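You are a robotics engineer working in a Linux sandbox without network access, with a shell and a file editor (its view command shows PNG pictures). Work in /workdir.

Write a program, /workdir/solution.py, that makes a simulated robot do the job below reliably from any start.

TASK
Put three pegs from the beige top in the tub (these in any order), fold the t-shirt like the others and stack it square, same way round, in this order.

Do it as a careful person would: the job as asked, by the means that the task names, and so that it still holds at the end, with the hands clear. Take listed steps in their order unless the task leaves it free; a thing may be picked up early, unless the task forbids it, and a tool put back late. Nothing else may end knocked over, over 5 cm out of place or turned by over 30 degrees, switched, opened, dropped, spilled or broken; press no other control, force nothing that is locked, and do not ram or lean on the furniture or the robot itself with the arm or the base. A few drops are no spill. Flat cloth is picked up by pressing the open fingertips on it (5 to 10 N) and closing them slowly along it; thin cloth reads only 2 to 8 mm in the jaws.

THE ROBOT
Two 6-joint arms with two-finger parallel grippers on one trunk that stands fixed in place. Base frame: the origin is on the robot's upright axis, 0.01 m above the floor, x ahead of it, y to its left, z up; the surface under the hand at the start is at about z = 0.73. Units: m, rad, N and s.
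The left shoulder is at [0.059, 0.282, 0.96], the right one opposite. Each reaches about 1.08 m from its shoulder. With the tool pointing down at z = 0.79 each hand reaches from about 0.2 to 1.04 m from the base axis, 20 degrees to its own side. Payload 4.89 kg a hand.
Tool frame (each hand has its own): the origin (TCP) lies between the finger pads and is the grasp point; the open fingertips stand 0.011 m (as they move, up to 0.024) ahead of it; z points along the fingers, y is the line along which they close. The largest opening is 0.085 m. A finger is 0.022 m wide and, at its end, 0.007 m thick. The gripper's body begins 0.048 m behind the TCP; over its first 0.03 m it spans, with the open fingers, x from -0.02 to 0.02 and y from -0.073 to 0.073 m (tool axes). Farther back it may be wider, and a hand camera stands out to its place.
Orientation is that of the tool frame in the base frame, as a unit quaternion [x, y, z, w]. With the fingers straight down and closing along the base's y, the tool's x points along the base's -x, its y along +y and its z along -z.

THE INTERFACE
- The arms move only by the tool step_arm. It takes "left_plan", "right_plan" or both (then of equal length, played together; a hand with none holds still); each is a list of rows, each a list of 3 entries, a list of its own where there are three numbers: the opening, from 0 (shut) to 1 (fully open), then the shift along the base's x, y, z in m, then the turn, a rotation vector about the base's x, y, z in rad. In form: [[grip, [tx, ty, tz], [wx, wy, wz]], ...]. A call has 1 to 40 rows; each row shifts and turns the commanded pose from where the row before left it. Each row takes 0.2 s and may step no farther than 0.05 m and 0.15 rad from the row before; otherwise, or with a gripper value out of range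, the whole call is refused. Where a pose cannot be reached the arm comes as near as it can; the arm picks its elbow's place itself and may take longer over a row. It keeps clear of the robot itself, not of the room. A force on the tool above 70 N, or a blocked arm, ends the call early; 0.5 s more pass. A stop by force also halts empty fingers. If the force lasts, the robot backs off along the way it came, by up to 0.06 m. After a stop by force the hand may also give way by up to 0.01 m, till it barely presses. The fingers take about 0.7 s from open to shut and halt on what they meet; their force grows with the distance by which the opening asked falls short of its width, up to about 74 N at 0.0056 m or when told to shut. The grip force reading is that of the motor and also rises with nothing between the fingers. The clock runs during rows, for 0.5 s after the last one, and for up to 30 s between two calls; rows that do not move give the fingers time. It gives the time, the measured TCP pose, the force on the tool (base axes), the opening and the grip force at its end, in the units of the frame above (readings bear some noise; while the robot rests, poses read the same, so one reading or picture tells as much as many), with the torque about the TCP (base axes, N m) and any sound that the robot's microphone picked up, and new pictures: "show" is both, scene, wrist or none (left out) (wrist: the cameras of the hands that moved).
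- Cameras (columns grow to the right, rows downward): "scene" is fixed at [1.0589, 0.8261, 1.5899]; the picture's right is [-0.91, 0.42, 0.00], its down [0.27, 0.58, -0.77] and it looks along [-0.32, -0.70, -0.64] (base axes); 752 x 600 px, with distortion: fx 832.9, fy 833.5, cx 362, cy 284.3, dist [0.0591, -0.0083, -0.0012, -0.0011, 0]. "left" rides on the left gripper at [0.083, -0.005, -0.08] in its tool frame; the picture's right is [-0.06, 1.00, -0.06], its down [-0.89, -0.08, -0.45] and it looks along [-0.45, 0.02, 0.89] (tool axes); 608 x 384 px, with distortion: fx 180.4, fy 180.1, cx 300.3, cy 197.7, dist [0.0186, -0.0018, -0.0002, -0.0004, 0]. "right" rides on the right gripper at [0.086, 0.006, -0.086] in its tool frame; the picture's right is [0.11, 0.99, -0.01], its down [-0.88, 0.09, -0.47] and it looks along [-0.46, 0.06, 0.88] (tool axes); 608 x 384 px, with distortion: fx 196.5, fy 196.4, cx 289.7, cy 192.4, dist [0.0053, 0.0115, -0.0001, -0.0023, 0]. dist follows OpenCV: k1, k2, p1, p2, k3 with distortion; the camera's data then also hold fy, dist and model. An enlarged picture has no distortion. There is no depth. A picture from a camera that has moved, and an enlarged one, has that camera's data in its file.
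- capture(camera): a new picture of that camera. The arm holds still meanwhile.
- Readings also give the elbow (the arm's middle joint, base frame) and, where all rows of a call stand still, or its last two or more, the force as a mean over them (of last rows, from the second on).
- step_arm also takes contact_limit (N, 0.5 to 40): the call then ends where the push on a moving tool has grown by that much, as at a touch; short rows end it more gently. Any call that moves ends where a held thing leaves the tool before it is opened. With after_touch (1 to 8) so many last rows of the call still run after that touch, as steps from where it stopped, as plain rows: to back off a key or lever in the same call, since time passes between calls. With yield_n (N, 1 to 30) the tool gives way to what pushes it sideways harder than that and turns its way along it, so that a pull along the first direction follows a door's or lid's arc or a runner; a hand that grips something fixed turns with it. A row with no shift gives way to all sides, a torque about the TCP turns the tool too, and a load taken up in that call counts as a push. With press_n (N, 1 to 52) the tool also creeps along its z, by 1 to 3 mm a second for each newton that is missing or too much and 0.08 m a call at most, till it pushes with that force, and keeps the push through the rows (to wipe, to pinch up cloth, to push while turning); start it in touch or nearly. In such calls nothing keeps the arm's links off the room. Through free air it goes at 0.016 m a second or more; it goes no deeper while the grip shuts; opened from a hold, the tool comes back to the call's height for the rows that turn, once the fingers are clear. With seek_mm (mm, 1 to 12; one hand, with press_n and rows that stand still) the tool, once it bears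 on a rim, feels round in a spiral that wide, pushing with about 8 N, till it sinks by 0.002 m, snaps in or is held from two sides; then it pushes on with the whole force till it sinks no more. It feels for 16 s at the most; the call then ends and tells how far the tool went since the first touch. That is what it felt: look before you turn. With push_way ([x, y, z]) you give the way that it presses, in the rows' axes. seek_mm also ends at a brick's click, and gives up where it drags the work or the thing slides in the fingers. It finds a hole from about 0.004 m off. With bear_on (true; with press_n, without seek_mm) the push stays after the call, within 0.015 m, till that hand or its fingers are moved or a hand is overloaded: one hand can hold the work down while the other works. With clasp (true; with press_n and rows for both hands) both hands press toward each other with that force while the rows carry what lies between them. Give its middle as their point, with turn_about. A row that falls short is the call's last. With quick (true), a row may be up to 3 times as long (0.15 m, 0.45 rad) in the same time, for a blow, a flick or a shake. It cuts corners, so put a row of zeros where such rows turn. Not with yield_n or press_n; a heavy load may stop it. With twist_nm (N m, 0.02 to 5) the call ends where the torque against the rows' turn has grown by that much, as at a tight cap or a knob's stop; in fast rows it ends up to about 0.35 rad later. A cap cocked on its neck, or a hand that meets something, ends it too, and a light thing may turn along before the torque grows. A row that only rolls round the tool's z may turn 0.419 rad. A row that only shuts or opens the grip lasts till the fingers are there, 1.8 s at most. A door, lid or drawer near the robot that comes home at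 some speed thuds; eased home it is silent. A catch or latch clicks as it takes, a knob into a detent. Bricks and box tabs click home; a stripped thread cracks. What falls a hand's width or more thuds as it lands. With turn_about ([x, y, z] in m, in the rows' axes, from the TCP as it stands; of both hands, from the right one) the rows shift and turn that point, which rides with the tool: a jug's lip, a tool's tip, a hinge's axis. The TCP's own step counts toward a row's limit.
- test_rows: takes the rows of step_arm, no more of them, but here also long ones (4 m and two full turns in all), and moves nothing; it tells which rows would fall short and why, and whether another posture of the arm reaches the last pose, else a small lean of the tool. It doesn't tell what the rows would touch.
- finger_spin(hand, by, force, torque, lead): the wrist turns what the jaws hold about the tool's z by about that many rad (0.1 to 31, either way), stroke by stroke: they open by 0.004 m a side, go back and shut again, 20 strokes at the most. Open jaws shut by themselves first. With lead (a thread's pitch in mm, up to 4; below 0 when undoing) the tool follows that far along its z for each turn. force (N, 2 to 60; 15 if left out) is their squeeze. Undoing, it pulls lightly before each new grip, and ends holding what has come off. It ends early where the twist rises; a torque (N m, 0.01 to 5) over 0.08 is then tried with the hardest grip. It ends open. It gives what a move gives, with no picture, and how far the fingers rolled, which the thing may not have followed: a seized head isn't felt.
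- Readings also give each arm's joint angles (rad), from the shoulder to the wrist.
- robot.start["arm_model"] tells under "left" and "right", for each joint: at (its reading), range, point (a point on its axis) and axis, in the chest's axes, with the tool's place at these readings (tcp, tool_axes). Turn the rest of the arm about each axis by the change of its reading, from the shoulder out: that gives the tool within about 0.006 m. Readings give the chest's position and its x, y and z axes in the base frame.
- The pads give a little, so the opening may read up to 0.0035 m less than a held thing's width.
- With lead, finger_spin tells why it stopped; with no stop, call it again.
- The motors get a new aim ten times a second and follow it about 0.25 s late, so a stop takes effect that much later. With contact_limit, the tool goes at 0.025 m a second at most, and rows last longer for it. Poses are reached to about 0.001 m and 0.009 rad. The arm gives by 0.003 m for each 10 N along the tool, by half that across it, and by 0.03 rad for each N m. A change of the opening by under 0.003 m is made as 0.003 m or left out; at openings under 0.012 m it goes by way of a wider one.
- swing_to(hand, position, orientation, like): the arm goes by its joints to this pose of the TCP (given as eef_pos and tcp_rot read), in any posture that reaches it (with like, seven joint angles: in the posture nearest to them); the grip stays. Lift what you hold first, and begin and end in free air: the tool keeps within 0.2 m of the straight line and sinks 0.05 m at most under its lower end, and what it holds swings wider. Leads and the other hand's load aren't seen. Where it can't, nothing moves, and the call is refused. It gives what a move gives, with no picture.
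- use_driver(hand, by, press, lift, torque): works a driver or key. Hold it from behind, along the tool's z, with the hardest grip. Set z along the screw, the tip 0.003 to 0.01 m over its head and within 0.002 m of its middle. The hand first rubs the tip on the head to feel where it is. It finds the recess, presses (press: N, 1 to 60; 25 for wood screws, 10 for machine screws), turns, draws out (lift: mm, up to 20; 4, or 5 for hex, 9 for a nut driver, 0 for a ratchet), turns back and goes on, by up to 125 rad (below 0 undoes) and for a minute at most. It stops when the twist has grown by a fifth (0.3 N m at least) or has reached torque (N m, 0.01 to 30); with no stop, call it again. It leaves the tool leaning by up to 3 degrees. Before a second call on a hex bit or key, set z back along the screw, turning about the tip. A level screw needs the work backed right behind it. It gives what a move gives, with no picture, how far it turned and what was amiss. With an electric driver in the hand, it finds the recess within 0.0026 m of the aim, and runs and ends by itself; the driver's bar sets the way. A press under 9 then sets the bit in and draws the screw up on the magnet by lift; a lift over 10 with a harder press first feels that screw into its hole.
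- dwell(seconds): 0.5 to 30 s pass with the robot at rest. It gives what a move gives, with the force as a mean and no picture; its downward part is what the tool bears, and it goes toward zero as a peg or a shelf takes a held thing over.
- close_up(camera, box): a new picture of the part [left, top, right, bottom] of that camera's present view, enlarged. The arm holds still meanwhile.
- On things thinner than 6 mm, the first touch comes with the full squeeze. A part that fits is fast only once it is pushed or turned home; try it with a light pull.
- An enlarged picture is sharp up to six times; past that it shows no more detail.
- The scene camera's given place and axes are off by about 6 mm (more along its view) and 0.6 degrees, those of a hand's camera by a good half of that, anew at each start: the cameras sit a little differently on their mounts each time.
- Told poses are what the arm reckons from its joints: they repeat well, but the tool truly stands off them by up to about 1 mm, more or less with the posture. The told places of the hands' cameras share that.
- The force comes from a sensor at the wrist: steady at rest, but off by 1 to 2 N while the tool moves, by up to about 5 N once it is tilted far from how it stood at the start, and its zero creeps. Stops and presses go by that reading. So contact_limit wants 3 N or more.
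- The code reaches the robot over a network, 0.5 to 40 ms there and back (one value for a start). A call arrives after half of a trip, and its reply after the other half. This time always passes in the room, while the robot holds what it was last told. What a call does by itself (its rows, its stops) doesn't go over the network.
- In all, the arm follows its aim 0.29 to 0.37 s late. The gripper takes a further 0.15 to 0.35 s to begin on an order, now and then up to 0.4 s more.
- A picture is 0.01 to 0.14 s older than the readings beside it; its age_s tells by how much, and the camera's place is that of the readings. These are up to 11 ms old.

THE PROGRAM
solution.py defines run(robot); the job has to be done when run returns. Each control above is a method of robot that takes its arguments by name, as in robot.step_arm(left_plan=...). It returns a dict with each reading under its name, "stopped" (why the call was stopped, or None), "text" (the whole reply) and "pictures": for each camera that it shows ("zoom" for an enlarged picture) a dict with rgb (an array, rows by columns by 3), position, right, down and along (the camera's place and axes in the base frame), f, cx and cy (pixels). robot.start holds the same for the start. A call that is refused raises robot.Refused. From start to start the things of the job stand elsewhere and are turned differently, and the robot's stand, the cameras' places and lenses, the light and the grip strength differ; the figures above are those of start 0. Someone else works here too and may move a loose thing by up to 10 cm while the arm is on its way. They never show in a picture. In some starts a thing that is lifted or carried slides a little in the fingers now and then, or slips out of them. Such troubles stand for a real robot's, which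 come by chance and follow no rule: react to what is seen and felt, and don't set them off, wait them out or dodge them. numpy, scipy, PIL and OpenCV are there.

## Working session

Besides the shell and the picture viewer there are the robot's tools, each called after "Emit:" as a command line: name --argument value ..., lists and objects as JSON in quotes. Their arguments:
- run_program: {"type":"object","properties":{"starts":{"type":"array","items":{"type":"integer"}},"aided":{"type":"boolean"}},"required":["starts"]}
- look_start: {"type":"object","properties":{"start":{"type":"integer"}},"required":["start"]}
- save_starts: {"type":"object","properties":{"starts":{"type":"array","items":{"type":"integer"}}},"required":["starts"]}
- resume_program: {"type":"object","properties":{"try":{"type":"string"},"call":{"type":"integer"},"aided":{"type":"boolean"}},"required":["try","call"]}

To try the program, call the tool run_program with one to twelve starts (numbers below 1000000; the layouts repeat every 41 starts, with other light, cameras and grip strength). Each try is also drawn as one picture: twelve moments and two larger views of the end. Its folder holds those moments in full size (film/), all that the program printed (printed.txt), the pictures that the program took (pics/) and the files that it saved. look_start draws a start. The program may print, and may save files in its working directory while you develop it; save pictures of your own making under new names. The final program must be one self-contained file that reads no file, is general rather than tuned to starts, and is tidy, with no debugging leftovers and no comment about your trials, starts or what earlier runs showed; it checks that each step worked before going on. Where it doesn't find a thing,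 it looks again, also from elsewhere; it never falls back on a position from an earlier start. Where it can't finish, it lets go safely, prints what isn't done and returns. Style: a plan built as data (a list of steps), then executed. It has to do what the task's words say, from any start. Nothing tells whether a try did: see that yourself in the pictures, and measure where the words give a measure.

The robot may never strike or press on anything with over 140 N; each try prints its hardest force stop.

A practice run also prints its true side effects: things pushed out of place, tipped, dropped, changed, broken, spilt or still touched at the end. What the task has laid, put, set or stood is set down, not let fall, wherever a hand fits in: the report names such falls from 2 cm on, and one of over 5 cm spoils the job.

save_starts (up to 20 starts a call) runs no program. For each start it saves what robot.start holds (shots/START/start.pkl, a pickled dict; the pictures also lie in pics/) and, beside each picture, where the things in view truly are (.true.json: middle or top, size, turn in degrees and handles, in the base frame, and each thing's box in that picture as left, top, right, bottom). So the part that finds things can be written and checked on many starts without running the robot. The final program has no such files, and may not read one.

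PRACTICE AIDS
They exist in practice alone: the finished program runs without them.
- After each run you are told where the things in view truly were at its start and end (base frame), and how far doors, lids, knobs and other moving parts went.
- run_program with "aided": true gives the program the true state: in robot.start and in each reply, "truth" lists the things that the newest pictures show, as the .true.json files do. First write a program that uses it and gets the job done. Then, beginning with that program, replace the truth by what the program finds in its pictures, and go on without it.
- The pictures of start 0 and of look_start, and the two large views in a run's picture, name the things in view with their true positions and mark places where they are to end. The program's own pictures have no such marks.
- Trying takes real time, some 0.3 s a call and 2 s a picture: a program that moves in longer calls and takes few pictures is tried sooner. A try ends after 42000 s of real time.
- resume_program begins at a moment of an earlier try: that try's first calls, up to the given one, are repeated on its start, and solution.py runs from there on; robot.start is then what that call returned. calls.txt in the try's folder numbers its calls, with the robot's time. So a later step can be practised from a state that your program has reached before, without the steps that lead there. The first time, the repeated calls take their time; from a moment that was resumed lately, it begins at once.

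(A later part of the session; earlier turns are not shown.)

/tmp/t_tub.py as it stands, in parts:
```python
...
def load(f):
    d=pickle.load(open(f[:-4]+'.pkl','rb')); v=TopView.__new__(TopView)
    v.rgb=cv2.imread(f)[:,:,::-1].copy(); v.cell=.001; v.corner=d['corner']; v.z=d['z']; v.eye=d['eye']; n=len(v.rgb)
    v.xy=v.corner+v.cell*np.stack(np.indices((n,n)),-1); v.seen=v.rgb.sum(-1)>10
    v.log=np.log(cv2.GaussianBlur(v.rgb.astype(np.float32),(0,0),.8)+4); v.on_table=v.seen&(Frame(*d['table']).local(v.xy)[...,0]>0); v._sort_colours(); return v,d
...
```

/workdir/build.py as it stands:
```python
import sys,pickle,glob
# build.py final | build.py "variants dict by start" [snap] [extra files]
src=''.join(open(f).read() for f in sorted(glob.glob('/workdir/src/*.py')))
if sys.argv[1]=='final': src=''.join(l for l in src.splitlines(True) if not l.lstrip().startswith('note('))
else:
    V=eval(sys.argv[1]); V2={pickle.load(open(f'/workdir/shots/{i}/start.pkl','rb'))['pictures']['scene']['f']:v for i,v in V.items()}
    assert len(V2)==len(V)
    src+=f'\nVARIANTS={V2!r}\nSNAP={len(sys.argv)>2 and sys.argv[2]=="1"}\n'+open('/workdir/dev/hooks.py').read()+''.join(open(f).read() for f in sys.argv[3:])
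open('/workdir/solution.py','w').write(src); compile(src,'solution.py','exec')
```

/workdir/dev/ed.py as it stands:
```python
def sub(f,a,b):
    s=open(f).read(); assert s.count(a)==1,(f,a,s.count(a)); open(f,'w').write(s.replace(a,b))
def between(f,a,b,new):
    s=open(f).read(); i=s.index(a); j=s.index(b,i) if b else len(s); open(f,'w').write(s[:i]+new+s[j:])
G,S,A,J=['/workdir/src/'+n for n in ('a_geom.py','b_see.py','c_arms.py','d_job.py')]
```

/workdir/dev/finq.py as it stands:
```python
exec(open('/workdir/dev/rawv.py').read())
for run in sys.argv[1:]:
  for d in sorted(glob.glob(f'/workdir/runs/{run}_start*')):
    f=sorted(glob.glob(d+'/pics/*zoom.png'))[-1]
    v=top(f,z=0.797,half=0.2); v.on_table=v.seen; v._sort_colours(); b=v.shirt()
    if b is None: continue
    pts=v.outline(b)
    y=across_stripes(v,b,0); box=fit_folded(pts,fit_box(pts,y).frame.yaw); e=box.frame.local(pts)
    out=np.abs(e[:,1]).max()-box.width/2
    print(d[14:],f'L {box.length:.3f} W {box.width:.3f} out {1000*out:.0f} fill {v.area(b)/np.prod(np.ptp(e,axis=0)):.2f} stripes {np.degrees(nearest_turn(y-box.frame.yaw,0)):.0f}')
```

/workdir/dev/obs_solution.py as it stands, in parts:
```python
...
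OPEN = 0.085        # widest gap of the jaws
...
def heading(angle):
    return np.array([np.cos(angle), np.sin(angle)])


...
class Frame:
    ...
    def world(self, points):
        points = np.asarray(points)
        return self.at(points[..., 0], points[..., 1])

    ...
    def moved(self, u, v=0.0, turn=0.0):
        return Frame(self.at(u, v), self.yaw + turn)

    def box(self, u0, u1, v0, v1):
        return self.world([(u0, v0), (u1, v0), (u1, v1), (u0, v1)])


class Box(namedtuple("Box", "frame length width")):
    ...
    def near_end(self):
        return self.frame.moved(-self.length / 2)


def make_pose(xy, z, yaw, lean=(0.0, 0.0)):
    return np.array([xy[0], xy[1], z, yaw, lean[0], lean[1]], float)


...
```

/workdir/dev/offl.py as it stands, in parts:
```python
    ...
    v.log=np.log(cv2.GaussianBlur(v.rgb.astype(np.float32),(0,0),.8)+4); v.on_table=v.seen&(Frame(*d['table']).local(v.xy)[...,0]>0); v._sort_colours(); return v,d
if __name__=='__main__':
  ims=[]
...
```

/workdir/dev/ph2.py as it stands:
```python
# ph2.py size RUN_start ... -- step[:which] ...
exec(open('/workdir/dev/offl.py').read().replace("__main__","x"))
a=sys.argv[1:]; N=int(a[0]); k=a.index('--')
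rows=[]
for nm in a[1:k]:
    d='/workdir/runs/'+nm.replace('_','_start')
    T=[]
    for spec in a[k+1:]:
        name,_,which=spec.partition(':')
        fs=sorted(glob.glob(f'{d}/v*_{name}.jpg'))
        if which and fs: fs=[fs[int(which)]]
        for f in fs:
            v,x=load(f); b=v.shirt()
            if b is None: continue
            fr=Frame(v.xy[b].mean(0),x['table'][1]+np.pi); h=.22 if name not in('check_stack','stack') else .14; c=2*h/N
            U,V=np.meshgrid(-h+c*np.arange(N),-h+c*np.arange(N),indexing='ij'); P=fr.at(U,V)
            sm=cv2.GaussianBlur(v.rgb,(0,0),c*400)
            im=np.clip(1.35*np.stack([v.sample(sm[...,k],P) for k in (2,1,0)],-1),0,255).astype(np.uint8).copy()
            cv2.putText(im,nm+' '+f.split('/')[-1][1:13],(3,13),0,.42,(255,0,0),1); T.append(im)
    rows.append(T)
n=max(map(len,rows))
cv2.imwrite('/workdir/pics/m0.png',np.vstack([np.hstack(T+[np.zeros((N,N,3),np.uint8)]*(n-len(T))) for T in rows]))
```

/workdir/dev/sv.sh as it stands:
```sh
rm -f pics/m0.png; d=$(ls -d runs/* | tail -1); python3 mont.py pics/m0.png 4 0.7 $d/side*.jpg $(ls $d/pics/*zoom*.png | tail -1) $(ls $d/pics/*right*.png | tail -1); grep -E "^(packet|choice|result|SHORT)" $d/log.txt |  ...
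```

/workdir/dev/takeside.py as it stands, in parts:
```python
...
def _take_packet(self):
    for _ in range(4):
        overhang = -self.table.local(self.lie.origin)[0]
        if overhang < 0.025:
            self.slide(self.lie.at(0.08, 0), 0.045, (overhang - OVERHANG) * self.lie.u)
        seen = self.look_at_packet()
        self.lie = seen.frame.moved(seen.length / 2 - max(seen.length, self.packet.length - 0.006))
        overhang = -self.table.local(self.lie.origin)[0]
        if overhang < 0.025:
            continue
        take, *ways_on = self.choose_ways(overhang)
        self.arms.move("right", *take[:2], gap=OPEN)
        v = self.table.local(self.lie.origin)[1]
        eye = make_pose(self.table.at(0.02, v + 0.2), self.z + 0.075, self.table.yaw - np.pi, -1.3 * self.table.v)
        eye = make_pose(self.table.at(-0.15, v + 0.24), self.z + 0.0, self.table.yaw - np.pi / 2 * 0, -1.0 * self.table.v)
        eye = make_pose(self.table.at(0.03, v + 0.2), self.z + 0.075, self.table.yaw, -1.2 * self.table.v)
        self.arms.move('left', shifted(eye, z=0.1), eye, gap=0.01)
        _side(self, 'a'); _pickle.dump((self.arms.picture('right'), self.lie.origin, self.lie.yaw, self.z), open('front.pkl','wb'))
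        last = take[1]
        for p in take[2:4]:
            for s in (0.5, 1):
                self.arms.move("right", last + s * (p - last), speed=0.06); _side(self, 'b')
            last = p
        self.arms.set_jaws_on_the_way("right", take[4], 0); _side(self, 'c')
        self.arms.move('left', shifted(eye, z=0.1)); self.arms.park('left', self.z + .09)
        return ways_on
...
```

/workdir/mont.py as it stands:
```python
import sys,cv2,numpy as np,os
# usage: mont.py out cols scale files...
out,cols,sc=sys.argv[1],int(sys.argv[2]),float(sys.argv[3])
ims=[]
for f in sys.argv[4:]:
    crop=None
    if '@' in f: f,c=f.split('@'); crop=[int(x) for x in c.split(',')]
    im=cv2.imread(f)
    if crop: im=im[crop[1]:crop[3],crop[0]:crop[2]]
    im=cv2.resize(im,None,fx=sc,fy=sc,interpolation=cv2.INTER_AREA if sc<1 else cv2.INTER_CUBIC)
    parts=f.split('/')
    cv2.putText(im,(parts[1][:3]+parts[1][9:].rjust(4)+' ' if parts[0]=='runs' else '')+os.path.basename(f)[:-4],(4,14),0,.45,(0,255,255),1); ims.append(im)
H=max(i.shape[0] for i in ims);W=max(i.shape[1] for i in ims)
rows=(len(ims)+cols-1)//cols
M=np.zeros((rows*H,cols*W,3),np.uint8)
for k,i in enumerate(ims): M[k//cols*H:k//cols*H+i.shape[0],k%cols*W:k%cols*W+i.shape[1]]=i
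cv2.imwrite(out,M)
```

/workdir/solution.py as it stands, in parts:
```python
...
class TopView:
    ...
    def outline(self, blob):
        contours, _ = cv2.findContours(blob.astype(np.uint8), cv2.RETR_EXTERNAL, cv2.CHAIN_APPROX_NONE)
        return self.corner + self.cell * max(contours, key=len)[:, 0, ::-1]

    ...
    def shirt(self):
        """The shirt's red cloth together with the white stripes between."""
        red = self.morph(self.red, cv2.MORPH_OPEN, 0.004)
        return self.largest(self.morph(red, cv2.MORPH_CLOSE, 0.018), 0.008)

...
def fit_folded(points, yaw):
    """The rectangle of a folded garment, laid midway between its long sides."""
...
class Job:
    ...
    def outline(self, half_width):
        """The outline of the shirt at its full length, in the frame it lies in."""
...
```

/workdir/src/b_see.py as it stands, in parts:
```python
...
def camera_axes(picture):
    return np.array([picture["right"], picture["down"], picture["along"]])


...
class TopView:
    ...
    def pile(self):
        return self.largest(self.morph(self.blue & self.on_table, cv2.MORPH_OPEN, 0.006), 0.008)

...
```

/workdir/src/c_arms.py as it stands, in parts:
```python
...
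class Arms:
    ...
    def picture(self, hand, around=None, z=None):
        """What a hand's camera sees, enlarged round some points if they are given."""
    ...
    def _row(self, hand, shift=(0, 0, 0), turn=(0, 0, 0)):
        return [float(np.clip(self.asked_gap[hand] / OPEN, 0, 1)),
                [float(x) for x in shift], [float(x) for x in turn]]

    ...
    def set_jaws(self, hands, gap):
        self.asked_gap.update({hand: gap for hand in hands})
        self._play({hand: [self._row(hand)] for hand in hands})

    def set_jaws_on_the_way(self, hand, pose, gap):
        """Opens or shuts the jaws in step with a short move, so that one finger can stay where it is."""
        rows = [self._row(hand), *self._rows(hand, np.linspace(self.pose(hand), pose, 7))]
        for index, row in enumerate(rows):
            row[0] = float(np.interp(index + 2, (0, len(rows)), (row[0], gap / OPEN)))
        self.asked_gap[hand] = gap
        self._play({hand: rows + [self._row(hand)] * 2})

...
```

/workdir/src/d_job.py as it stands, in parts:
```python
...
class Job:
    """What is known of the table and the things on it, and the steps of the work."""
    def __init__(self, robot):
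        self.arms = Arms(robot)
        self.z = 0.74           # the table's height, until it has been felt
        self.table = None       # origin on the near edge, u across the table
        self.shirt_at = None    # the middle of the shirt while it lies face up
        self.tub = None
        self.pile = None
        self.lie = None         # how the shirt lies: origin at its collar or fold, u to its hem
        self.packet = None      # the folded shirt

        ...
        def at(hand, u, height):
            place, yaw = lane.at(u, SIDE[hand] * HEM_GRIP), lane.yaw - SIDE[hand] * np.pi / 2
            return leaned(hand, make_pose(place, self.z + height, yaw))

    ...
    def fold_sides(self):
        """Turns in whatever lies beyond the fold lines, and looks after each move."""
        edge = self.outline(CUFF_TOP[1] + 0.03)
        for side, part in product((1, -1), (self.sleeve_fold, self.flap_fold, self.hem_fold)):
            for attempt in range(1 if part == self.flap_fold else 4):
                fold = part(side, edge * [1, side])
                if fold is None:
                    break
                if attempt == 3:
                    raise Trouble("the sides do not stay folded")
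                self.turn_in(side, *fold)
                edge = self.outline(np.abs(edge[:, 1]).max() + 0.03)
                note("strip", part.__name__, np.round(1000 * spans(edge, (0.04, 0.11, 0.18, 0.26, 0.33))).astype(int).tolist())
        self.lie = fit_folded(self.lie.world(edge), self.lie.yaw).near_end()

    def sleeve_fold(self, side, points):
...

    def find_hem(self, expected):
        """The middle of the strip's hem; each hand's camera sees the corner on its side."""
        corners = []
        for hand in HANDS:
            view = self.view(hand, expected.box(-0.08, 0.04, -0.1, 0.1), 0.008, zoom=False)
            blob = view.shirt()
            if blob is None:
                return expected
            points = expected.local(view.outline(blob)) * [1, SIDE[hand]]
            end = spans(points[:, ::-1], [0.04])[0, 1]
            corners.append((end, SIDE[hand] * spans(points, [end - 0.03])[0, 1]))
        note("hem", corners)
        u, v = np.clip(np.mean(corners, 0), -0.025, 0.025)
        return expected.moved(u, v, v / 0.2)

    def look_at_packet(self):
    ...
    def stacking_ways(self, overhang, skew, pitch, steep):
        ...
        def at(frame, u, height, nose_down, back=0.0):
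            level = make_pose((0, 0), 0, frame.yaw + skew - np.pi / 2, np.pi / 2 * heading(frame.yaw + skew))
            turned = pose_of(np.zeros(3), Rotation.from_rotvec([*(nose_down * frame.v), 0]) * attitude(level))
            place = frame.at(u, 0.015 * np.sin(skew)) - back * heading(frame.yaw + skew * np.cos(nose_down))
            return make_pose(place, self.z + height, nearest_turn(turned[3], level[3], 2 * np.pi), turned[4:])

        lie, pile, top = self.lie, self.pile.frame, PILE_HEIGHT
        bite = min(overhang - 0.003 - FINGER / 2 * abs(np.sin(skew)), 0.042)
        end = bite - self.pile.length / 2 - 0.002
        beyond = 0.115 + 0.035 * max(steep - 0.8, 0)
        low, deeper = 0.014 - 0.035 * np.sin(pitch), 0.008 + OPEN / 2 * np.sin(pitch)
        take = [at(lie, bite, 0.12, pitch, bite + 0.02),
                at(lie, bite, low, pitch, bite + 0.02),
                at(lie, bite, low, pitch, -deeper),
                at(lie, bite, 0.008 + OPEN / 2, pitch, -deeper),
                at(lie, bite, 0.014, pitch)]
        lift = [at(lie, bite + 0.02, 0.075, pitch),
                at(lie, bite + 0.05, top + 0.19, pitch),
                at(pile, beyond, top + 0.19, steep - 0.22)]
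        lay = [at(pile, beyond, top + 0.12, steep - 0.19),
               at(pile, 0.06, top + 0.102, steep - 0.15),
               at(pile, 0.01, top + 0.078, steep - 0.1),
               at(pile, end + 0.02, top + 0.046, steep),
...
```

View /workdir/pics/m0.png

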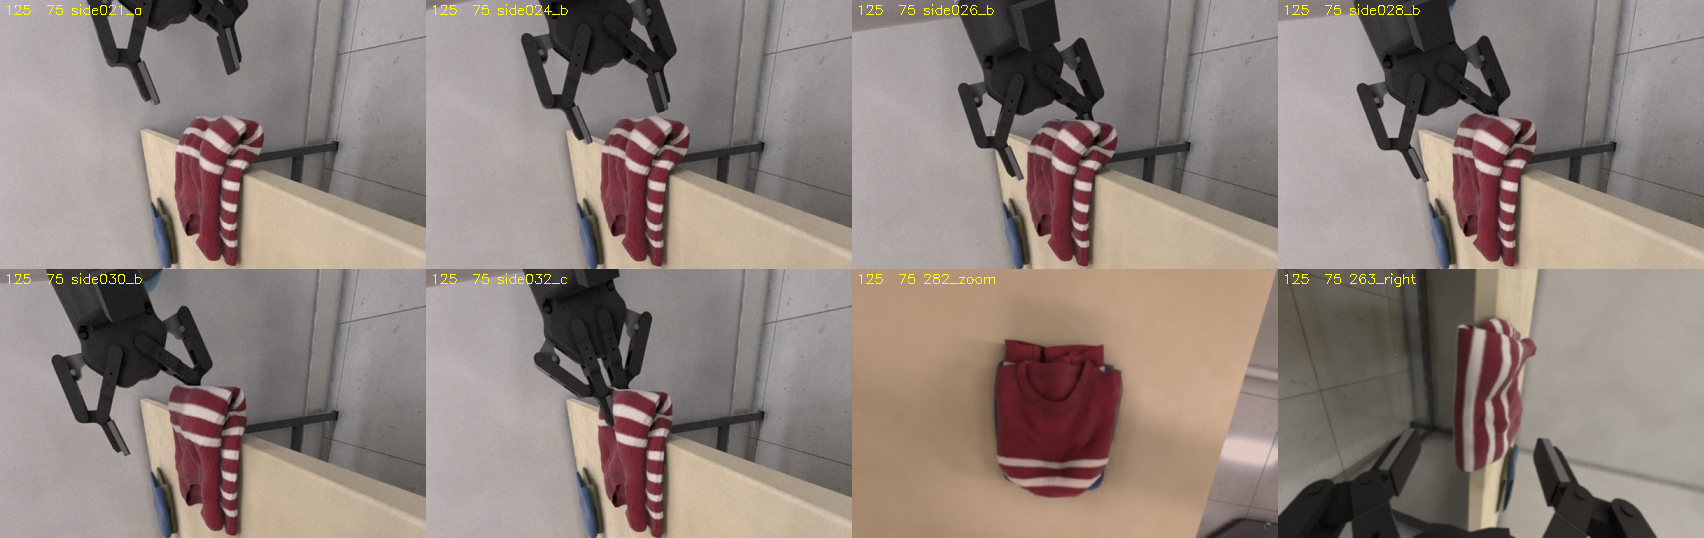

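```bash
cd /workdir && for r in 122 123 124; do grep -E "^\[.* stack.* r .*g0.00" runs/${r}_start75/log.txt | cut -c1-140; done; grep -n "TIP\b" src/a_geom.py | head -3; X=dev/takeside.py python3 rs.py 114 stack "{}" 0
```

```text
[217] stack/take_packet t=460.6 w=1355 | r [0.5892, -0.1805, 0.7699] F[3.4, -0.7, -1.5] g0.0056 62.6 
[218] stack t=467.7 w=1493 | r [0.8254, -0.6404, 0.9813] F[2.3, 0.0, -2.1] g0.0052 62.9 
[219] stack t=472.1 w=1580 | r [0.8292, -0.4772, 0.8168] F[1.4, -0.6, -1.4] g0.0052 62.8 
[32] stack t=466.0 w=87 | r [0.5902, -0.1779, 0.7666] F[4.1, -1.0, -2.0] g0.0056 62.5 
[36] stack t=478.4 w=245 | r [0.8244, -0.6596, 0.9931] F[-0.3, 0.6, -1.7] g0.0056 62.7 
[37] stack t=482.9 w=310 | r [0.8304, -0.4926, 0.8291] F[-0.5, -0.2, -0.5] g0.0056 63.0 
[31] stack t=467.8 w=146 | r [0.59, -0.1809, 0.7702] F[3.5, -0.9, -1.7] g0.0056 63.1 
[35] stack t=479.8 w=295 | r [0.824, -0.6408, 0.9809] F[2.2, 0.6, -2.5] g0.0052 62.4 
[36] stack t=484.2 w=378 | r [0.8292, -0.4802, 0.8173] F[1.2, -0.1, -1.2] g0.0052 62.6 
24:TIP = 0.023         # nearly shut fingertips stand this far ahead of the TCP
112:    return pose[:3] - TIP * fingers_of(pose)
125:    tip = tcp + TIP * fingers
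114_start106 169; 114_start150 172; 114_start152 184; 114_start166 189; 114_start209 151; 114_start215 168; 114_start218 157; 114_start219 161; 114_start220 156; 114_start221 144; 114_start222 142; 114_start223 163; 
```

```bash
cd /workdir && python3 - <<'EOF'
exec(open('dev/ed.py').read())
sub(J,"""            self.arms.set_jaws_on_the_way("right", take[4], 0)
""","""            self.arms.set_jaws_on_the_way("right", take[4], 0.02)
            self.arms.set_jaws(["right"], 0)
""")
sub(J,"0.008 + OPEN / 2, pitch, -deeper","0.004 + OPEN / 2, pitch, -deeper")
sub(A,"rows + [self._row(hand)] * 2})","rows})")
sub('dev/takeside.py','self.arms.set_jaws_on_the_way("right", take[4], 0)','self.arms.set_jaws_on_the_way("right", take[4], 0.02); self.arms.set_jaws(["right"], 0)')
sub('dev/takeside.py','for s in (0.5, 1)','for s in (1,)')
EOF
sed -i 's/m0.png 4 0.7/m0.png 3 0.7/' dev/sv.sh; X=dev/takeside.py python3 rs.py 114 stack "{}" 0 >/dev/null
```

```text
(no output)
```

Emit:
resume_program --try "114_start221" --call 144

```text
start 221: the program ran to its end; ended at 317 s after 29 calls; force stops 0; side effects: none; picture: runs/126_start221/film.png
truly, at the start (base frame, m): peg middle [0.752, 0.281, 0.753], turned -72.0 degrees; shirt tub top [0.862, 0.243, 0.752], turned -76.0 degrees; peg middle [0.721, 0.102, 0.753], turned -88.0 degrees; peg middle [0.705, 0.239, 0.753], turned -77.0 degrees; striped t-shirt middle [0.866, -0.06, 0.751], its own corners (two of the hem, then the upper outer ends) [[0.664, 0.039, 0.749], [0.712, -0.226, 0.751], [0.937, -0.198, 0.781], [0.917, 0.16, 0.75]], the middle of its top edge [1.025, -0.034, 0.749], 100% lying open; folded blue t-shirt middle [0.84, -0.391, 0.777]; folded green t-shirt middle [0.848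, -0.387, 0.757]
truly, at the end (base frame, m): peg middle [0.891, 0.248, 0.757], turned -76.0 degrees; shirt tub top [0.869, 0.244, 0.752], turned -76.0 degrees; peg middle [0.869, 0.243, 0.757], turned -76.0 degrees; peg middle [0.849, 0.238, 0.757], turned -76.0 degrees; striped t-shirt middle [0.836, -0.396, 0.802], its own corners (two of the hem, then the upper outer ends) [[0.833, -0.326, 0.795], [0.909, -0.348, 0.795], [0.821, -0.348, 0.799], [0.886, -0.39, 0.809]], the middle of its top edge [0.88, -0.314, 0.789], 28% lying open; folded blue t-shirt middle [0.84, -0.391, 0.776]; folded green t-shirt middle [0.848, -0.388, 0.757]
The shirt is stacked, its edges within 16 mm of the pile's.
```

```bash
cd /workdir && bash dev/sv.sh
```

```text
packet ((0.1844), (0.1478)) [-0.0406 -0.0119] 0.0506
choice ((0.0), 0.12, 1.3) 0.0406
result [0.187 0.149] [ 4. 16.  3. -1.] -0.02 pile [0.167 0.151]
[11] stack t=280.0 w=63 | r [0.5666, -0.0802, 0.7598] F[2.5, -2.5, -2.7] g0.0852 0.0 
[15] stack t=286.2 w=68 | r [0.6363, -0.07, 0.7596] F[2.8, -2.4, -2.5] g0.0852 0.1 
[17] stack t=287.7 w=75 | r [0.6375, -0.0697, 0.7964] F[3.2, -2.7, -2.7] g0.0852 0.1 
[19] stack t=290.3 w=95 | r [0.623, -0.0731, 0.7639] F[2.8, -1.9, -3.0] g0.0196 0.0 
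[20] stack t=293.0 w=121 | r [0.623, -0.073, 0.7638] F[2.7, -1.9, -2.9] g0.0036 87.3 
[24] stack t=303.7 w=242 | r [0.8899, -0.2805, 0.9929] F[0.9, 1.9, 0.4] g0.0032 88.0 
[25] stack t=308.4 w=309 | r [0.817, -0.4401, 0.8286] F[0.3, 2.3, 1.5] g0.0032 87.6 
[26] stack t=311.1 w=336 | r [0.8277, -0.4187, 0.8343] F[-0.4, 0.5, 1.1] g0.05 0.1 
[27] stack t=313.4 w=350 | r [0.8205, -0.4334, 0.9549] F[-0.1, 1.1, 0.9] g0.05 0.1 
```

View /workdir/pics/m0.png

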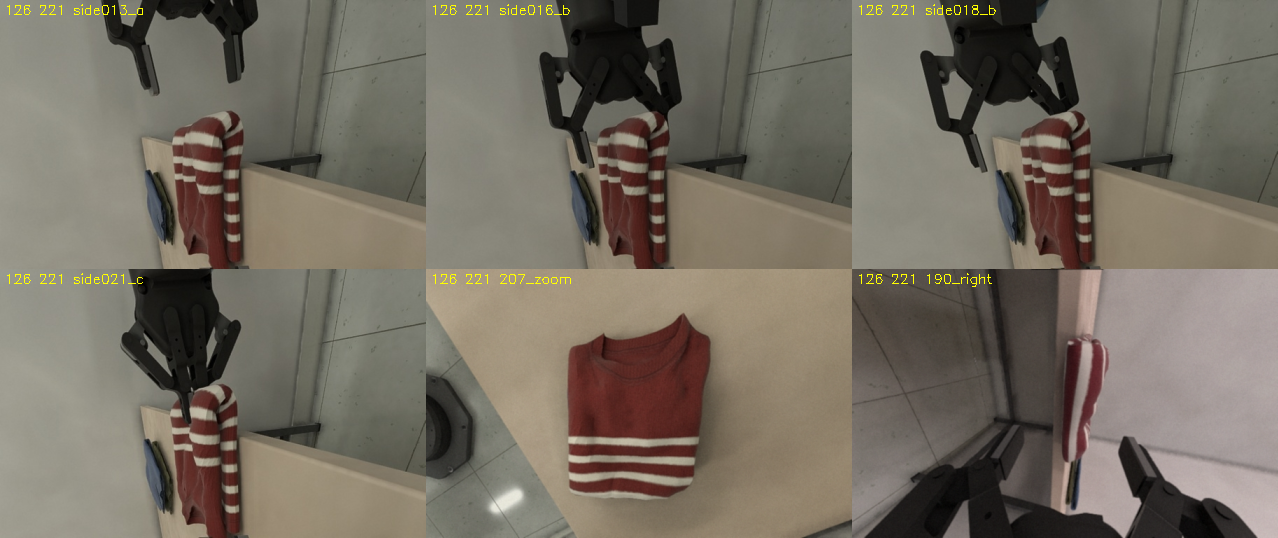

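```bash
cd /workdir && cat runs/114_start221/printed.txt | head -5; ls runs/114_start221 | grep -v "^v"; python3 - <<'EOF'
import json,glob
for f in sorted(glob.glob('shots/*/pics/*scene*.true.json'))[:8]:
    t=json.load(open(f))
    t=t if isinstance(t,list) else t.get('things',t)
    print(f.split('/')[1],[(x.get('name'),x.get('size')) for x in t if 'shirt' in str(x.get('name')) and 'tub' not in str(x.get('name'))])
EOF
python3 dev/finq.py 121; python3 dev/finq.py 119; grep -h -E "^hem |^grips" runs/114_start221/log.txt
```

```text
The shirt is stacked, its edges within 13 mm of the pile's.
calls.txt
film
film.png
log.txt
pics
printed.txt
solution.py
0 [('striped t-shirt', None), ('folded blue t-shirt', None), ('folded green t-shirt', None)]
1 [('striped t-shirt', None), ('folded blue t-shirt', None), ('folded green t-shirt', None)]
10 [('striped t-shirt', None), ('folded blue t-shirt', None), ('folded green t-shirt', None)]
11 [('striped t-shirt', None), ('folded blue t-shirt', None), ('folded green t-shirt', None)]
12 [('striped t-shirt', None), ('folded blue t-shirt', None), ('folded green t-shirt', None)]
125 [('striped t-shirt', None), ('folded blue t-shirt', None), ('folded green t-shirt', None)]
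13 [('striped t-shirt', None), ('folded blue t-shirt', None)]
14 [('striped t-shirt', None)]
121_start1026 L 0.193 W 0.159 out 7 fill 0.84 stripes 5
121_start1028 L 0.182 W 0.150 out 2 fill 0.85 stripes 2
121_start1034 L 0.178 W 0.152 out 9 fill 0.81 stripes 9
121_start1047 L 0.175 W 0.139 out 2 fill 0.85 stripes -10
121_start1050 L 0.178 W 0.166 out 5 fill 0.82 stripes 20
121_start1054 L 0.174 W 0.148 out 2 fill 0.89 stripes 5
121_start1055 L 0.178 W 0.141 out 2 fill 0.86 stripes 3
121_start1057 L 0.171 W 0.143 out 5 fill 0.85 stripes 4
121_start1060 L 0.181 W 0.143 out 6 fill 0.82 stripes 1
121_start1062 L 0.166 W 0.145 out 4 fill 0.87 stripes -1
121_start1064 L 0.189 W 0.155 out 2 fill 0.86 stripes 2
121_start1065 L 0.166 W 0.134 out 6 fill 0.87 stripes 7
119_start71 L 0.164 W 0.151 out 4 fill 0.89 stripes 1
119_start72 L 0.193 W 0.158 out 4 fill 0.86 stripes -2
119_start73 L 0.200 W 0.145 out 23 fill 0.68 stripes -31
119_start74 L 0.179 W 0.146 out 4 fill 0.85 stripes 1
119_start75 L 0.181 W 0.140 out 5 fill 0.83 stripes -2
119_start76 L 0.169 W 0.142 out 2 fill 0.89 stripes 3
119_start77 L 0.181 W 0.152 out 2 fill 0.87 stripes 2
119_start78 L 0.177 W 0.137 out 3 fill 0.88 stripes 2
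119_start79 L 0.174 W 0.135 out 3 fill 0.83 stripes -2
119_start80 L 0.168 W 0.145 out 4 fill 0.90 stripes -1
119_start81 L 0.162 W 0.135 out 3 fill 0.85 stripes 3
119_start82 L 0.166 W 0.146 out 4 fill 0.88 stripes 2
hem margin 0.0500
grips {'left': ((0.0018), (0.0627)), 'right': ((0.0032), (-0.0635))}
hem [((0.0110), (0.0797)), ((0.0133), (-0.0653))]
```

```bash
cd /workdir && cat > dev/lens.py <<'EOF'
import glob,re,sys,numpy as np
exec(open('/workdir/dev/offl.py').read().replace("__main__","x"))
R=[]
for d in sorted(sum([glob.glob(f'runs/{r}_start*') for r in sys.argv[1:]],[])):
    try: log=open(d+'/log.txt').read()
    except: continue
    h=re.search(r'^hem \[\(\(([-\d.]+).*?\(\(([-\d.]+)',log,re.M); p=re.findall(r'^packet \(\(([\d.]+)\), \(([\d.]+)\)\) \[ *([-\d.]+)',log,re.M); r=re.search(r'^result \[([\d.]+) *([\d.]+) *\] (\[.*?\])',log,re.M)
    if not(h and p): continue
    H=float(re.search(r'HEM_IN_REACH = ([\d.]+)',open(d+'/solution.py').read())[1])
    hu=(float(h[1])+float(h[2]))/2
    v,x=load(sorted(glob.glob(d+'/v*_fold_half.jpg'))[0]); L=fit_folded(v.outline(v.shirt()),x['back'][1]).length
    g=re.findall(r"^grips .*?\(\(([\d.]+).*?\(\(([\d.]+)",log,re.M)[-1]
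    s=re.findall(r'strip (\w)\w+ (.*)',log)
    gp=re.findall(r'fold_half/carry_shoulders t=.*?g([\d.]+) [\d.]+ .*?g([\d.]+)',log)[0]
    R.append((float(p[0][0]),d[5:],'strip %.3f hem %+.3f over %+.3f fold %.3f'%(L,hu,float(p[0][2])+float(p[0][0])-H-hu,H+hu-float(p[0][2])),'slant %.3f'%((float(g[0])+float(g[1]))/2),'gap %.1f'%(500*(float(gp[0])+float(gp[1]))),s and eval(s[0][1])[-1][1],r and (r[1]+' '+r[3])))
for r in sorted(R): print(*r)
EOF
python3 dev/lens.py 106 107 114 120 122
```

```text
Traceback (most recent call last):
  File "/workdir/dev/lens.py", line 9, in <module>
    H=float(re.search(r'HEM_IN_REACH = ([\d.]+)',open(d+'/solution.py').read())[1])
            ~~~~~~~~~~~~~~~~~~~~~~~~~~~~~~~~~~~~~~~~~~~~~~~~~~~~~~~~~~~~~~~~~~~^^^
TypeError: 'NoneType' object is not subscriptable
```

```bash
cd /workdir && grep -n -A14 "def fold_half" runs/107_start205/solution.py; python3 dev/lens.py 114 120 122
```

```text
1227:    def fold_half(self):
1228-        """Lays the shoulders over on the hem, by a low way that keeps the sleeves from swinging open."""
1229-        grips = self.take_shoulders()
1230-        taut = (grips["left"][1] - grips["right"][1]) / 2 + 0.002
1231-        grips = {hand: (grips[hand][0], SIDE[hand] * taut) for hand in HANDS}
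1232-        hem = self.lie.moved(0.25 - self.table.local(self.lie.origin)[0])
1233-        if not self.carry_shoulders(grips, hem, [(-0.315, 0.03), (-0.255, 0.11), (-0.2, 0.14)]):
1234-            raise Trouble("a shoulder slipped from the fingers")
1235-        hem = self.find_hem(hem)
1236-        self.carry_shoulders(grips, hem, [(-0.122, 0.123, -0.1), (-0.062, 0.087, -0.3),
1237-                                          (-0.025, 0.054, -0.4), (-0.017, 0.035, -0.4)])
1238-        self.let_go(HANDS, 0.05 * hem.u, 0.016, gap=0.025)
1239-        self.lie = hem.moved(-0.155)
1240-        self.packet = self.look_at_packet()
1241-        if np.abs(np.subtract(self.packet[1:], self.pile[1:])).max() > 0.04:Traceback (most recent call last):
  File "/workdir/dev/lens.py", line 9, in <module>
    H=float(re.search(r'HEM_IN_REACH = ([\d.]+)',open(d+'/solution.py').read())[1])
            ~~~~~~~~~~~~~~~~~~~~~~~~~~~~~~~~~~~~~~~~~~~~~~~~~~~~~~~~~~~~~~~~~~~^^^
TypeError: 'NoneType' object is not subscriptable
```

```bash
cd /workdir && sed -i "s/^    H=float.*/    H=.25 if int(d[5:8])<122 else .205/" dev/lens.py && python3 dev/lens.py 106 107 114 120 122
```

```text
0.1615 114_start150 strip 0.346 hem -0.009 over +0.021 fold 0.141 slant 0.001 gap 3.2 131 0.171 [ 6. -4. -4. -1.]
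0.162 122_start1047 strip 0.345 hem -0.007 over +0.019 fold 0.143 slant 0.004 gap 3.4 120 0.171 [ 4. -2. -4.  8.]
0.1625 122_start106 strip 0.347 hem -0.004 over +0.018 fold 0.145 slant 0.003 gap 3.0 132 0.18 [0. 8. 9. 1.]
0.1627 122_start75 strip 0.342 hem -0.009 over +0.017 fold 0.145 slant 0.000 gap 3.8 135 0.196 [-12.  41.   6.  -4.]
0.1629 107_start211 strip 0.344 hem -0.007 over +0.022 fold 0.141 slant 0.004 gap 3.5 126 0.165 [ 0. -2.  3.  2.]
0.1633 106_start150 strip 0.351 hem -0.012 over +0.021 fold 0.142 slant 0.003 gap 4.2 94 0.183 [10.  6.  4. -1.]
0.1637 122_start1060 strip 0.349 hem -0.017 over +0.023 fold 0.140 slant 0.000 gap 3.0 99 0.185 [ 6. 14. -1.  1.]
0.1639 114_start106 strip 0.343 hem -0.011 over +0.019 fold 0.145 slant 0.000 gap 3.5 130 0.163 [-1. -4.  1. -5.]
0.1642 114_start166 strip 0.343 hem -0.006 over +0.019 fold 0.145 slant 0.003 gap 2.8 136 0.167 [ 7. -7.  4.  3.]
0.1653 122_start79 strip 0.349 hem -0.017 over +0.022 fold 0.144 slant 0.001 gap 4.0 128 0.177 [12. -1. -3. -3.]
0.166 106_start152 strip 0.347 hem -0.009 over +0.020 fold 0.146 slant 0.002 gap 4.4 132 0.181 [1. 8. 3. 1.]
0.1664 120_start114 strip 0.350 hem -0.003 over +0.028 fold 0.139 slant 0.004 gap 3.8 132 0.169 [ 2. -1.  7.  5.]
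0.1664 122_start1034 strip 0.357 hem -0.017 over +0.019 fold 0.147 slant 0.001 gap 3.3 90 0.172 [ 5.  5.  9. -3.]
0.1674 107_start217 strip 0.344 hem -0.002 over +0.020 fold 0.147 slant 4.502 gap 4.2 126 0.166 [-6.  3. -7. -1.]
0.1677 106_start172 strip 0.344 hem -0.008 over +0.028 fold 0.140 slant 0.002 gap 4.0 127 0.164 [-1.  1.  5.  5.]
0.1688 114_start152 strip 0.352 hem +0.006 over +0.022 fold 0.147 slant 0.001 gap 4.2 130 0.165 [ 3. -6. -5. -3.]
0.169 114_start215 strip 0.343 hem -0.008 over +0.026 fold 0.143 slant 2.421 gap 3.6 130 0.173 [-1. -0. -2. -2.]
0.169 122_start215 strip 0.353 hem -0.001 over +0.014 fold 0.155 slant 0.005 gap 3.0 103 0.175 [ 3.  1. -2.  4.]
0.1692 106_start151 strip 0.355 hem -0.000 over +0.022 fold 0.147 slant 0.002 gap 3.4 128 0.173 [10. -5.  7.  3.]
0.1693 106_start29 strip 0.353 hem +0.006 over +0.027 fold 0.143 slant 0.003 gap 3.8 128 0.177 [ 3.  5. 10. -3.]
0.1694 114_start223 strip 0.359 hem -0.008 over +0.021 fold 0.149 slant 0.003 gap 4.0 127 0.174 [-6. 16. -5.  8.]
0.1704 107_start215 strip 0.358 hem -0.003 over +0.021 fold 0.150 slant 0.005 gap 3.3 97 0.178 [ 4.  3.  4. -4.]
0.1706 107_start206 strip 0.349 hem -0.005 over +0.024 fold 0.146 slant 0.001 gap 3.6 124 0.172 [ 6. -4. -5. -1.]
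0.1721 107_start216 strip 0.346 hem -0.001 over +0.022 fold 0.150 slant 0.001 gap 1.7 129 0.178 [-0.  7. -7. -4.]
0.1722 107_start218 strip 0.371 hem -0.006 over +0.020 fold 0.152 slant 0.005 gap 3.8 92 0.181 [ 0. 10. 10. -1.]
0.1729 106_start145 strip 0.354 hem +0.001 over +0.021 fold 0.151 slant 0.001 gap 2.6 127 0.171 [-6.  1.  4. -1.]
0.1729 120_start42 strip 0.348 hem -0.010 over +0.030 fold 0.143 slant 0.003 gap 4.6 126 0.182 [ 3.  6. -1. -5.]
0.1731 122_start166 strip 0.350 hem -0.010 over +0.018 fold 0.155 slant 0.002 gap 2.4 91 0.166 [-5.  5.  5. -3.]
0.1734 106_start148 strip 0.353 hem +0.001 over +0.026 fold 0.148 slant 0.001 gap 4.2 122 0.186 [ 8. 10.  1.  4.]
0.1734 107_start210 strip 0.350 hem -0.010 over +0.027 fold 0.147 slant 0.002 gap 2.9 125 0.168 [ 0. -1.  3. -1.]
0.1736 122_start223 strip 0.355 hem -0.012 over +0.021 fold 0.153 slant 0.003 gap 3.0 134 0.184 [ 4. 14.  7. -0.]
0.1756 122_start35 strip 0.357 hem +0.005 over +0.024 fold 0.151 slant 0.001 gap 3.4 129 0.17 [ 3.  3. -2.  4.]
0.1758 114_start220 strip 0.352 hem -0.001 over +0.026 fold 0.150 slant 0.002 gap 3.2 128 0.183 [ 6.  2. -2.  5.]
0.1771 106_start143 strip 0.361 hem -0.002 over +0.024 fold 0.153 slant 0.004 gap 2.3 86 0.183 [10.  4.  3.  3.]
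0.1777 106_start149 strip 0.360 hem +0.002 over +0.028 fold 0.150 slant 0.004 gap 3.7 81 0.187 [14.  4. -4.  4.]
0.1779 114_start222 strip 0.358 hem +0.006 over +0.034 fold 0.144 slant 0.004 gap 4.1 81 0.172 [-0.  3.  5.  6.]
0.1784 107_start205 strip 0.356 hem +0.006 over +0.024 fold 0.155 slant 0.004 gap 2.9 128 0.182 [6. 8. 7. 3.]
0.1788 107_start214 strip 0.358 hem +0.003 over +0.024 fold 0.154 slant 0.002 gap 2.9 76 0.186 [ 8.  9.  3. -3.]
0.1788 120_start155 strip 0.348 hem -0.006 over +0.031 fold 0.148 slant 0.002 gap 3.0 125 0.165 [-10.   9.   3.   1.]
0.1794 107_start208 strip 0.354 hem -0.001 over +0.024 fold 0.156 slant 0.004 gap 4.2 83 0.186 [8. 9. 1. 4.]
0.1794 114_start218 strip 0.364 hem -0.002 over +0.027 fold 0.153 slant 0.005 gap 3.5 84 0.19 [14.  5.  7.  6.]
0.1799 107_start212 strip 0.353 hem -0.004 over +0.039 fold 0.141 slant 0.000 gap 2.4 124 0.187 [ 6. 16. -1.  4.]
0.18 122_start40 strip 0.345 hem -0.004 over +0.025 fold 0.155 slant 0.009 gap 3.2 116 0.196 [ 1. 29. 13.  9.]
0.1822 106_start144 strip 0.357 hem +0.007 over +0.025 fold 0.157 slant 0.003 gap 4.0 74 0.186 [13.  5.  3.  9.]
0.1822 106_start146 strip 0.359 hem -0.007 over +0.031 fold 0.151 slant 0.003 gap 3.6 86 0.183 [ 5. 10. -3.  1.]
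0.1828 120_start196 strip 0.352 hem +0.000 over +0.031 fold 0.152 slant 0.001 gap 3.5 123 0.169 [-6.  9. -2.  3.]
0.1837 114_start219 strip 0.357 hem +0.003 over +0.032 fold 0.152 slant 0.002 gap 3.5 89 0.184 [ 7. 10. -1.  5.]
0.1843 106_start147 strip 0.360 hem +0.005 over +0.037 fold 0.147 slant 0.004 gap 3.1 77 0.191 [18. -0.  8.  6.]
0.1844 122_start1050 strip 0.353 hem +0.006 over +0.032 fold 0.153 slant 0.005 gap 3.0 126 0.191 [ 9. 12.  8.  5.]
0.1845 114_start209 strip 0.358 hem +0.011 over +0.033 fold 0.151 slant 0.005 gap 3.3 77 0.181 [ 7.  6. -0. 10.]
0.1855 114_start221 strip 0.354 hem +0.012 over +0.036 fold 0.150 slant 0.003 gap 4.6 73 0.188 [ 6. 13.  3.  3.]
0.1864 107_start209 strip 0.366 hem +0.003 over +0.030 fold 0.156 slant 0.008 gap 3.2 97 0.189 [ 0. 29. 22.  8.]
```

```bash
cd /workdir && python3 dev/lens.py 105 106 107 114 120 122 > /tmp/l.txt; python3 - <<'EOF'
import numpy as np
R=[l.split() for l in open('/tmp/l.txt') if '122_start40' not in l and '122_start75' not in l]
A=np.array([[float(r[i]) for i in (0,3,5,7,9,14,15)] for r in R])
L,strip,hem,over,fold,flap,fin=A.T
came=(flap<105)*1.
for nm,y in (('L',L),('over',over),('fin',fin)):
  for cols in (['hem'],['strip'],['hem','strip'],['hem','came'],['hem','strip','came']):
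    X=np.column_stack([np.ones(len(y))]+[{'hem':hem,'strip':strip-.353,'came':came}[c] for c in cols]); w=np.linalg.lstsq(X,y,rcond=None)[0]
    print(nm,cols,np.round(w,4),'sd %.4f -> %.4f'%(y.std(),(y-X@w).std()))
EOF
```

```text
L ['hem'] [ 0.1731 -0.0004] sd 0.0070 -> 0.0070
L ['strip'] [0.1735 0.6882] sd 0.0070 -> 0.0056
L ['hem', 'strip'] [ 0.1735 -0.0014  0.6949] sd 0.0070 -> 0.0056
L ['hem', 'came'] [ 0.171  -0.0012  0.006 ] sd 0.0070 -> 0.0064
L ['hem', 'strip', 'came'] [ 1.732e-01 -1.400e-03  6.622e-01  6.000e-04] sd 0.0070 -> 0.0056
over ['hem'] [ 0.0228 -0.9986] sd 0.3661 -> 0.0103
over ['strip'] [ 0.0703 -4.2899] sd 0.3661 -> 0.3652
over ['hem', 'strip'] [ 0.0231 -0.9995  0.6949] sd 0.3661 -> 0.0095
over ['hem', 'came'] [ 0.0216 -0.999   0.0034] sd 0.3661 -> 0.0102
over ['hem', 'strip', 'came'] [ 0.0245 -0.9993  0.8841 -0.0037] sd 0.3661 -> 0.0094
fin ['hem'] [0.1773 0.0033] sd 0.0079 -> 0.0079
fin ['strip'] [0.1776 0.7573] sd 0.0079 -> 0.0065
fin ['hem', 'strip'] [0.1777 0.0024 0.7456] sd 0.0079 -> 0.0065
fin ['hem', 'came'] [0.1748 0.0024 0.0072] sd 0.0079 -> 0.0071
fin ['hem', 'strip', 'came'] [0.1769 0.0022 0.6385 0.0021] sd 0.0079 -> 0.0064
```

```bash
cd /workdir && python3 - <<'EOF'
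import numpy as np
R=[l.split() for l in open('/tmp/l.txt') if '122_start40' not in l and '122_start75' not in l and ' 105_' not in l]
A=np.array([[float(r[i]) for i in (0,3,5,7,9,14,15)] for r in R]); A=A[abs(A[:,2])<.05]
L,strip,hem,over,fold,flap,fin=A.T
came=(flap<105)*1.
for nm,y in (('L',L),('over',over),('fin',fin)):
  for cols in (['hem'],['strip'],['hem','strip'],['hem','came'],['hem','strip','came']):
    X=np.column_stack([np.ones(len(y))]+[{'hem':hem,'strip':strip-.353,'came':came}[c] for c in cols]); w=np.linalg.lstsq(X,y,rcond=None)[0]
    print(nm,cols,np.round(w,4),'sd %.4f -> %.4f'%(y.std(),(y-X@w).std()))
EOF
```

```text
L ['hem'] [0.1751 0.6693] sd 0.0072 -> 0.0054
L ['strip'] [0.1732 0.7038] sd 0.0072 -> 0.0057
L ['hem', 'strip'] [0.1746 0.5006 0.4841] sd 0.0072 -> 0.0047
L ['hem', 'came'] [0.1731 0.6105 0.0046] sd 0.0072 -> 0.0050
L ['hem', 'strip', 'came'] [0.174  0.5096 0.3976 0.0017] sd 0.0072 -> 0.0046
over ['hem'] [0.0261 0.3628] sd 0.0055 -> 0.0048
over ['strip'] [0.0251 0.2362] sd 0.0055 -> 0.0053
over ['hem', 'strip'] [0.026  0.3311 0.0909] sd 0.0055 -> 0.0048
over ['hem', 'came'] [0.0258 0.3534 0.0007] sd 0.0055 -> 0.0048
over ['hem', 'strip', 'came'] [2.600e-02 3.316e-01 8.600e-02 1.000e-04] sd 0.0055 -> 0.0048
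fin ['hem'] [0.1784 0.3606] sd 0.0082 -> 0.0078
fin ['strip'] [0.1775 0.7508] sd 0.0082 -> 0.0068
fin ['hem', 'strip'] [0.1778 0.1168 0.6996] sd 0.0082 -> 0.0067
fin ['hem', 'came'] [0.1752 0.2651 0.0075] sd 0.0082 -> 0.0070
fin ['hem', 'strip', 'came'] [0.1763 0.1373 0.5037 0.0037] sd 0.0082 -> 0.0066
```

```bash
cd /workdir && python3 - <<'EOF'
exec(open('dev/ed.py').read())
sub(J,"""        self.lie = fit_folded(self.lie.world(edge), self.lie.yaw).near_end()
""","""        self.packet = fit_folded(self.lie.world(edge), self.lie.yaw)
        self.lie = self.packet.near_end()
""")
sub(J,"self.packet = None      # the folded shirt","self.packet = None      # the shirt as far as it is folded")
sub(J,'''        """Lays the shoulders over on the hem, by a low way that keeps the sleeves from swinging open."""
''','''        """Lays the shoulders over on the hem, by a low way that keeps the sleeves from swinging open.

        Stiff cloth lies longer, trails farther and springs ahead as it is let go, so it is laid short.
        """
''')
sub(J,"""        hem = self.find_hem(hem)
""","""        trail, aside = self.hem_offset(hem)
        spare = np.clip(self.packet.length - 2 * self.pile.length - 0.014, 0, 0.007)
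        hem = hem.moved(min(trail, -0.006 - spare), aside, aside / 0.2)
""")
sub(J,'''    def find_hem(self, expected):
        """The middle of the strip's hem; each hand's camera sees the corner on its side."""''','''    def hem_offset(self, expected):
        """Where the middle of the hem lies in a frame; each hand's camera sees the corner on its side."""''')
sub(J,"""                return expected
            points = expected.local""","""                return 0.0, 0.0
            points = expected.local""")
sub(J,"""        u, v = np.clip(np.mean(corners, 0), -0.025, 0.025)
        return expected.moved(u, v, v / 0.2)
""","""        return np.clip(np.mean(corners, 0), -0.025, 0.025)
""")
EOF
cat > dev/arcshot.py <<'EOF'

def _shot(j, tag):
    r = j.arms.robot
    if not hasattr(j, 'sc'): j.sc = r.capture(camera='scene')['pictures']['scene']
    p = j.sc; ray = camera_axes(p) @ (np.array([*j.lie.at(.12, .05), j.z + .03]) - p['position'])
    c = np.array([p['cx'], p['cy']]) + p['f'] * ray[:2] / ray[2]; h = p['f'] * .15 / ray[2]
    c = np.clip(c, h, np.array([752, 600]) - h - 1)
    pic = j.arms.picture('left', j.lie.box(0, .2, -.1, .2), j.z + .04)
    cv2.imwrite(f'side{r.n:03d}_{tag}.jpg', pic['rgb'][:, :, ::-1])
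_ti = Job.turn_in
def _turn_in(self, side, edge, bite, goal, rise):
    if hasattr(self, 'once'): return _ti(self, side, edge, bite, goal, rise)
    self.once = 1
    mv = self.arms.move
    def mv2(hand, *poses, **o):
        if len(poses) < 6: return mv(hand, *poses, **o)
        mv('left', make_pose(self.lie.at(-0.16, 0.16), self.z + 0.07, self.lie.yaw - 0.5, 0.9 * heading(self.lie.yaw - 0.5)), gap=OPEN)
        for k in (slice(0, 3), slice(3, 5), slice(5, 6), slice(6, None)):
            mv(hand, *poses[k], **o); _shot(self, 'arc')
    self.arms.move = mv2
    _ti(self, side, edge, bite, goal, rise); _shot(self, 'off')
    self.arms.move = mv
Job.turn_in = _turn_in
Job.stand_clear = lambda j: None
EOF
X=dev/arcshot.py python3 rs.py 122 fold_sides "{}" 0 fold_half
```

```text
122_start1034 128; 122_start1047 164; 122_start1050 113; 122_start106 119; 122_start1060 144; 122_start166 137; 122_start215 124; 122_start223 121; 122_start35 125; 122_start40 133; 122_start75 141; 122_start79 116; 
```

```bash
cd /workdir && ls -d runs/* | tail -3 && tail -5 solution.py && grep -n "hem_offset\|set_jaws_on_the_way" src/*.py
```

```text
runs/124_start75
runs/125_start75
runs/126_start221
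    self.arms.move = mv2
    _ti(self, side, edge, bite, goal, rise); _shot(self, 'off')
    self.arms.move = mv
Job.turn_in = _turn_in
Job.stand_clear = lambda j: None
src/c_arms.py:108:    def set_jaws_on_the_way(self, hand, pose, gap):
src/d_job.py:547:        trail, aside = self.hem_offset(hem)
src/d_job.py:558:    def hem_offset(self, expected):
src/d_job.py:646:            self.arms.set_jaws_on_the_way("right", take[4], 0.02)
src/d_job.py:661:        self.arms.set_jaws_on_the_way("right", leave[0], PARTED)
```

Emit:
resume_program --try "122_start40" --call 133

```text
start 40: the program ran to its end; ended at 375 s after 65 calls; force stops 0; side effects: none; picture: runs/127_start40/film.png
truly, at the start (base frame, m): peg middle [0.724, 0.136, 0.741], turned -97.0 degrees; shirt tub top [0.874, 0.165, 0.74], turned -81.0 degrees; peg middle [0.772, 0.195, 0.741], turned -72.0 degrees; peg middle [0.778, 0.091, 0.741], turned -119.0 degrees; striped t-shirt middle [0.866, -0.133, 0.739], its own corners (two of the hem, then the upper outer ends) [[0.667, -0.027, 0.738], [0.782, -0.135, 0.751], [0.974, -0.335, 0.739], [0.925, 0.08, 0.738]], the middle of its top edge [1.023, -0.119, 0.738], 97% lying open; folded blue t-shirt middle [0.768, -0.435, 0.765]; folded green t-shirt middle [0.775, -0.44, 0.746]
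truly, at the end (base frame, m): peg middle [0.901, 0.168, 0.745], turned -81.0 degrees; shirt tub top [0.875, 0.165, 0.74], turned -81.0 degrees; peg middle [0.88, 0.164, 0.745], turned -81.0 degrees; peg middle [0.856, 0.162, 0.745], turned -82.0 degrees; striped t-shirt middle [0.769, -0.127, 0.752], its own corners (two of the hem, then the upper outer ends) [[0.844, -0.077, 0.74], [0.834, -0.129, 0.749], [0.762, -0.168, 0.746], [0.765, -0.147, 0.761]], the middle of its top edge [0.856, -0.123, 0.742], 26% lying open; tub middle [0.875, 0.165, 0.751], turned -81.0 degrees; folded blue t-shirt middle [0.768, -0.435, 0.765]
```

```bash
cd /workdir && cat > dev/av.sh <<'EOF'
d=$(ls -d runs/* | tail -1); n=$(basename $d | sed 's/_start/_/'); rm -f pics/m0.png pics/m1.png
python3 dev/ph2.py 300 $n -- fold_sides fold_half:-1
if ls $d/side*.jpg >/dev/null 2>&1; then python3 mont.py pics/m1.png 3 0.9 $d/side*.jpg; python3 -c "
import cv2,numpy as np
a,b=cv2.imread('pics/m1.png'),cv2.imread('pics/m0.png'); w=max(a.shape[1],b.shape[1])
cv2.imwrite('pics/m0.png',np.vstack([np.pad(i,((0,0),(0,w-i.shape[1]),(0,0))) for i in (a,b)]))"; fi
grep -E "^(strip|packet|hem|SHORT|result)" $d/log.txt | cut -c1-160
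EOF
bash dev/av.sh
```

```text
strip sleeve_fold [[-111, 76], [-208, 79], [-134, 77], [-134, 84], [-131, 92]]
strip flap_fold [[-117, 78], [-204, 79], [-133, 78], [-133, 75], [-132, 65]]
strip sleeve_fold [[-65, 77], [-72, 79], [-72, 78], [-101, 75], [-111, 65]]
strip hem_fold [[-67, 75], [-74, 77], [-74, 75], [-71, 74], [-65, 67]]
hem [((-0.0072), (0.0744)), ((-0.0015), (-0.0626))]
packet ((0.1656), (0.1448)) [0.0468 0.0016] 0.1001
```

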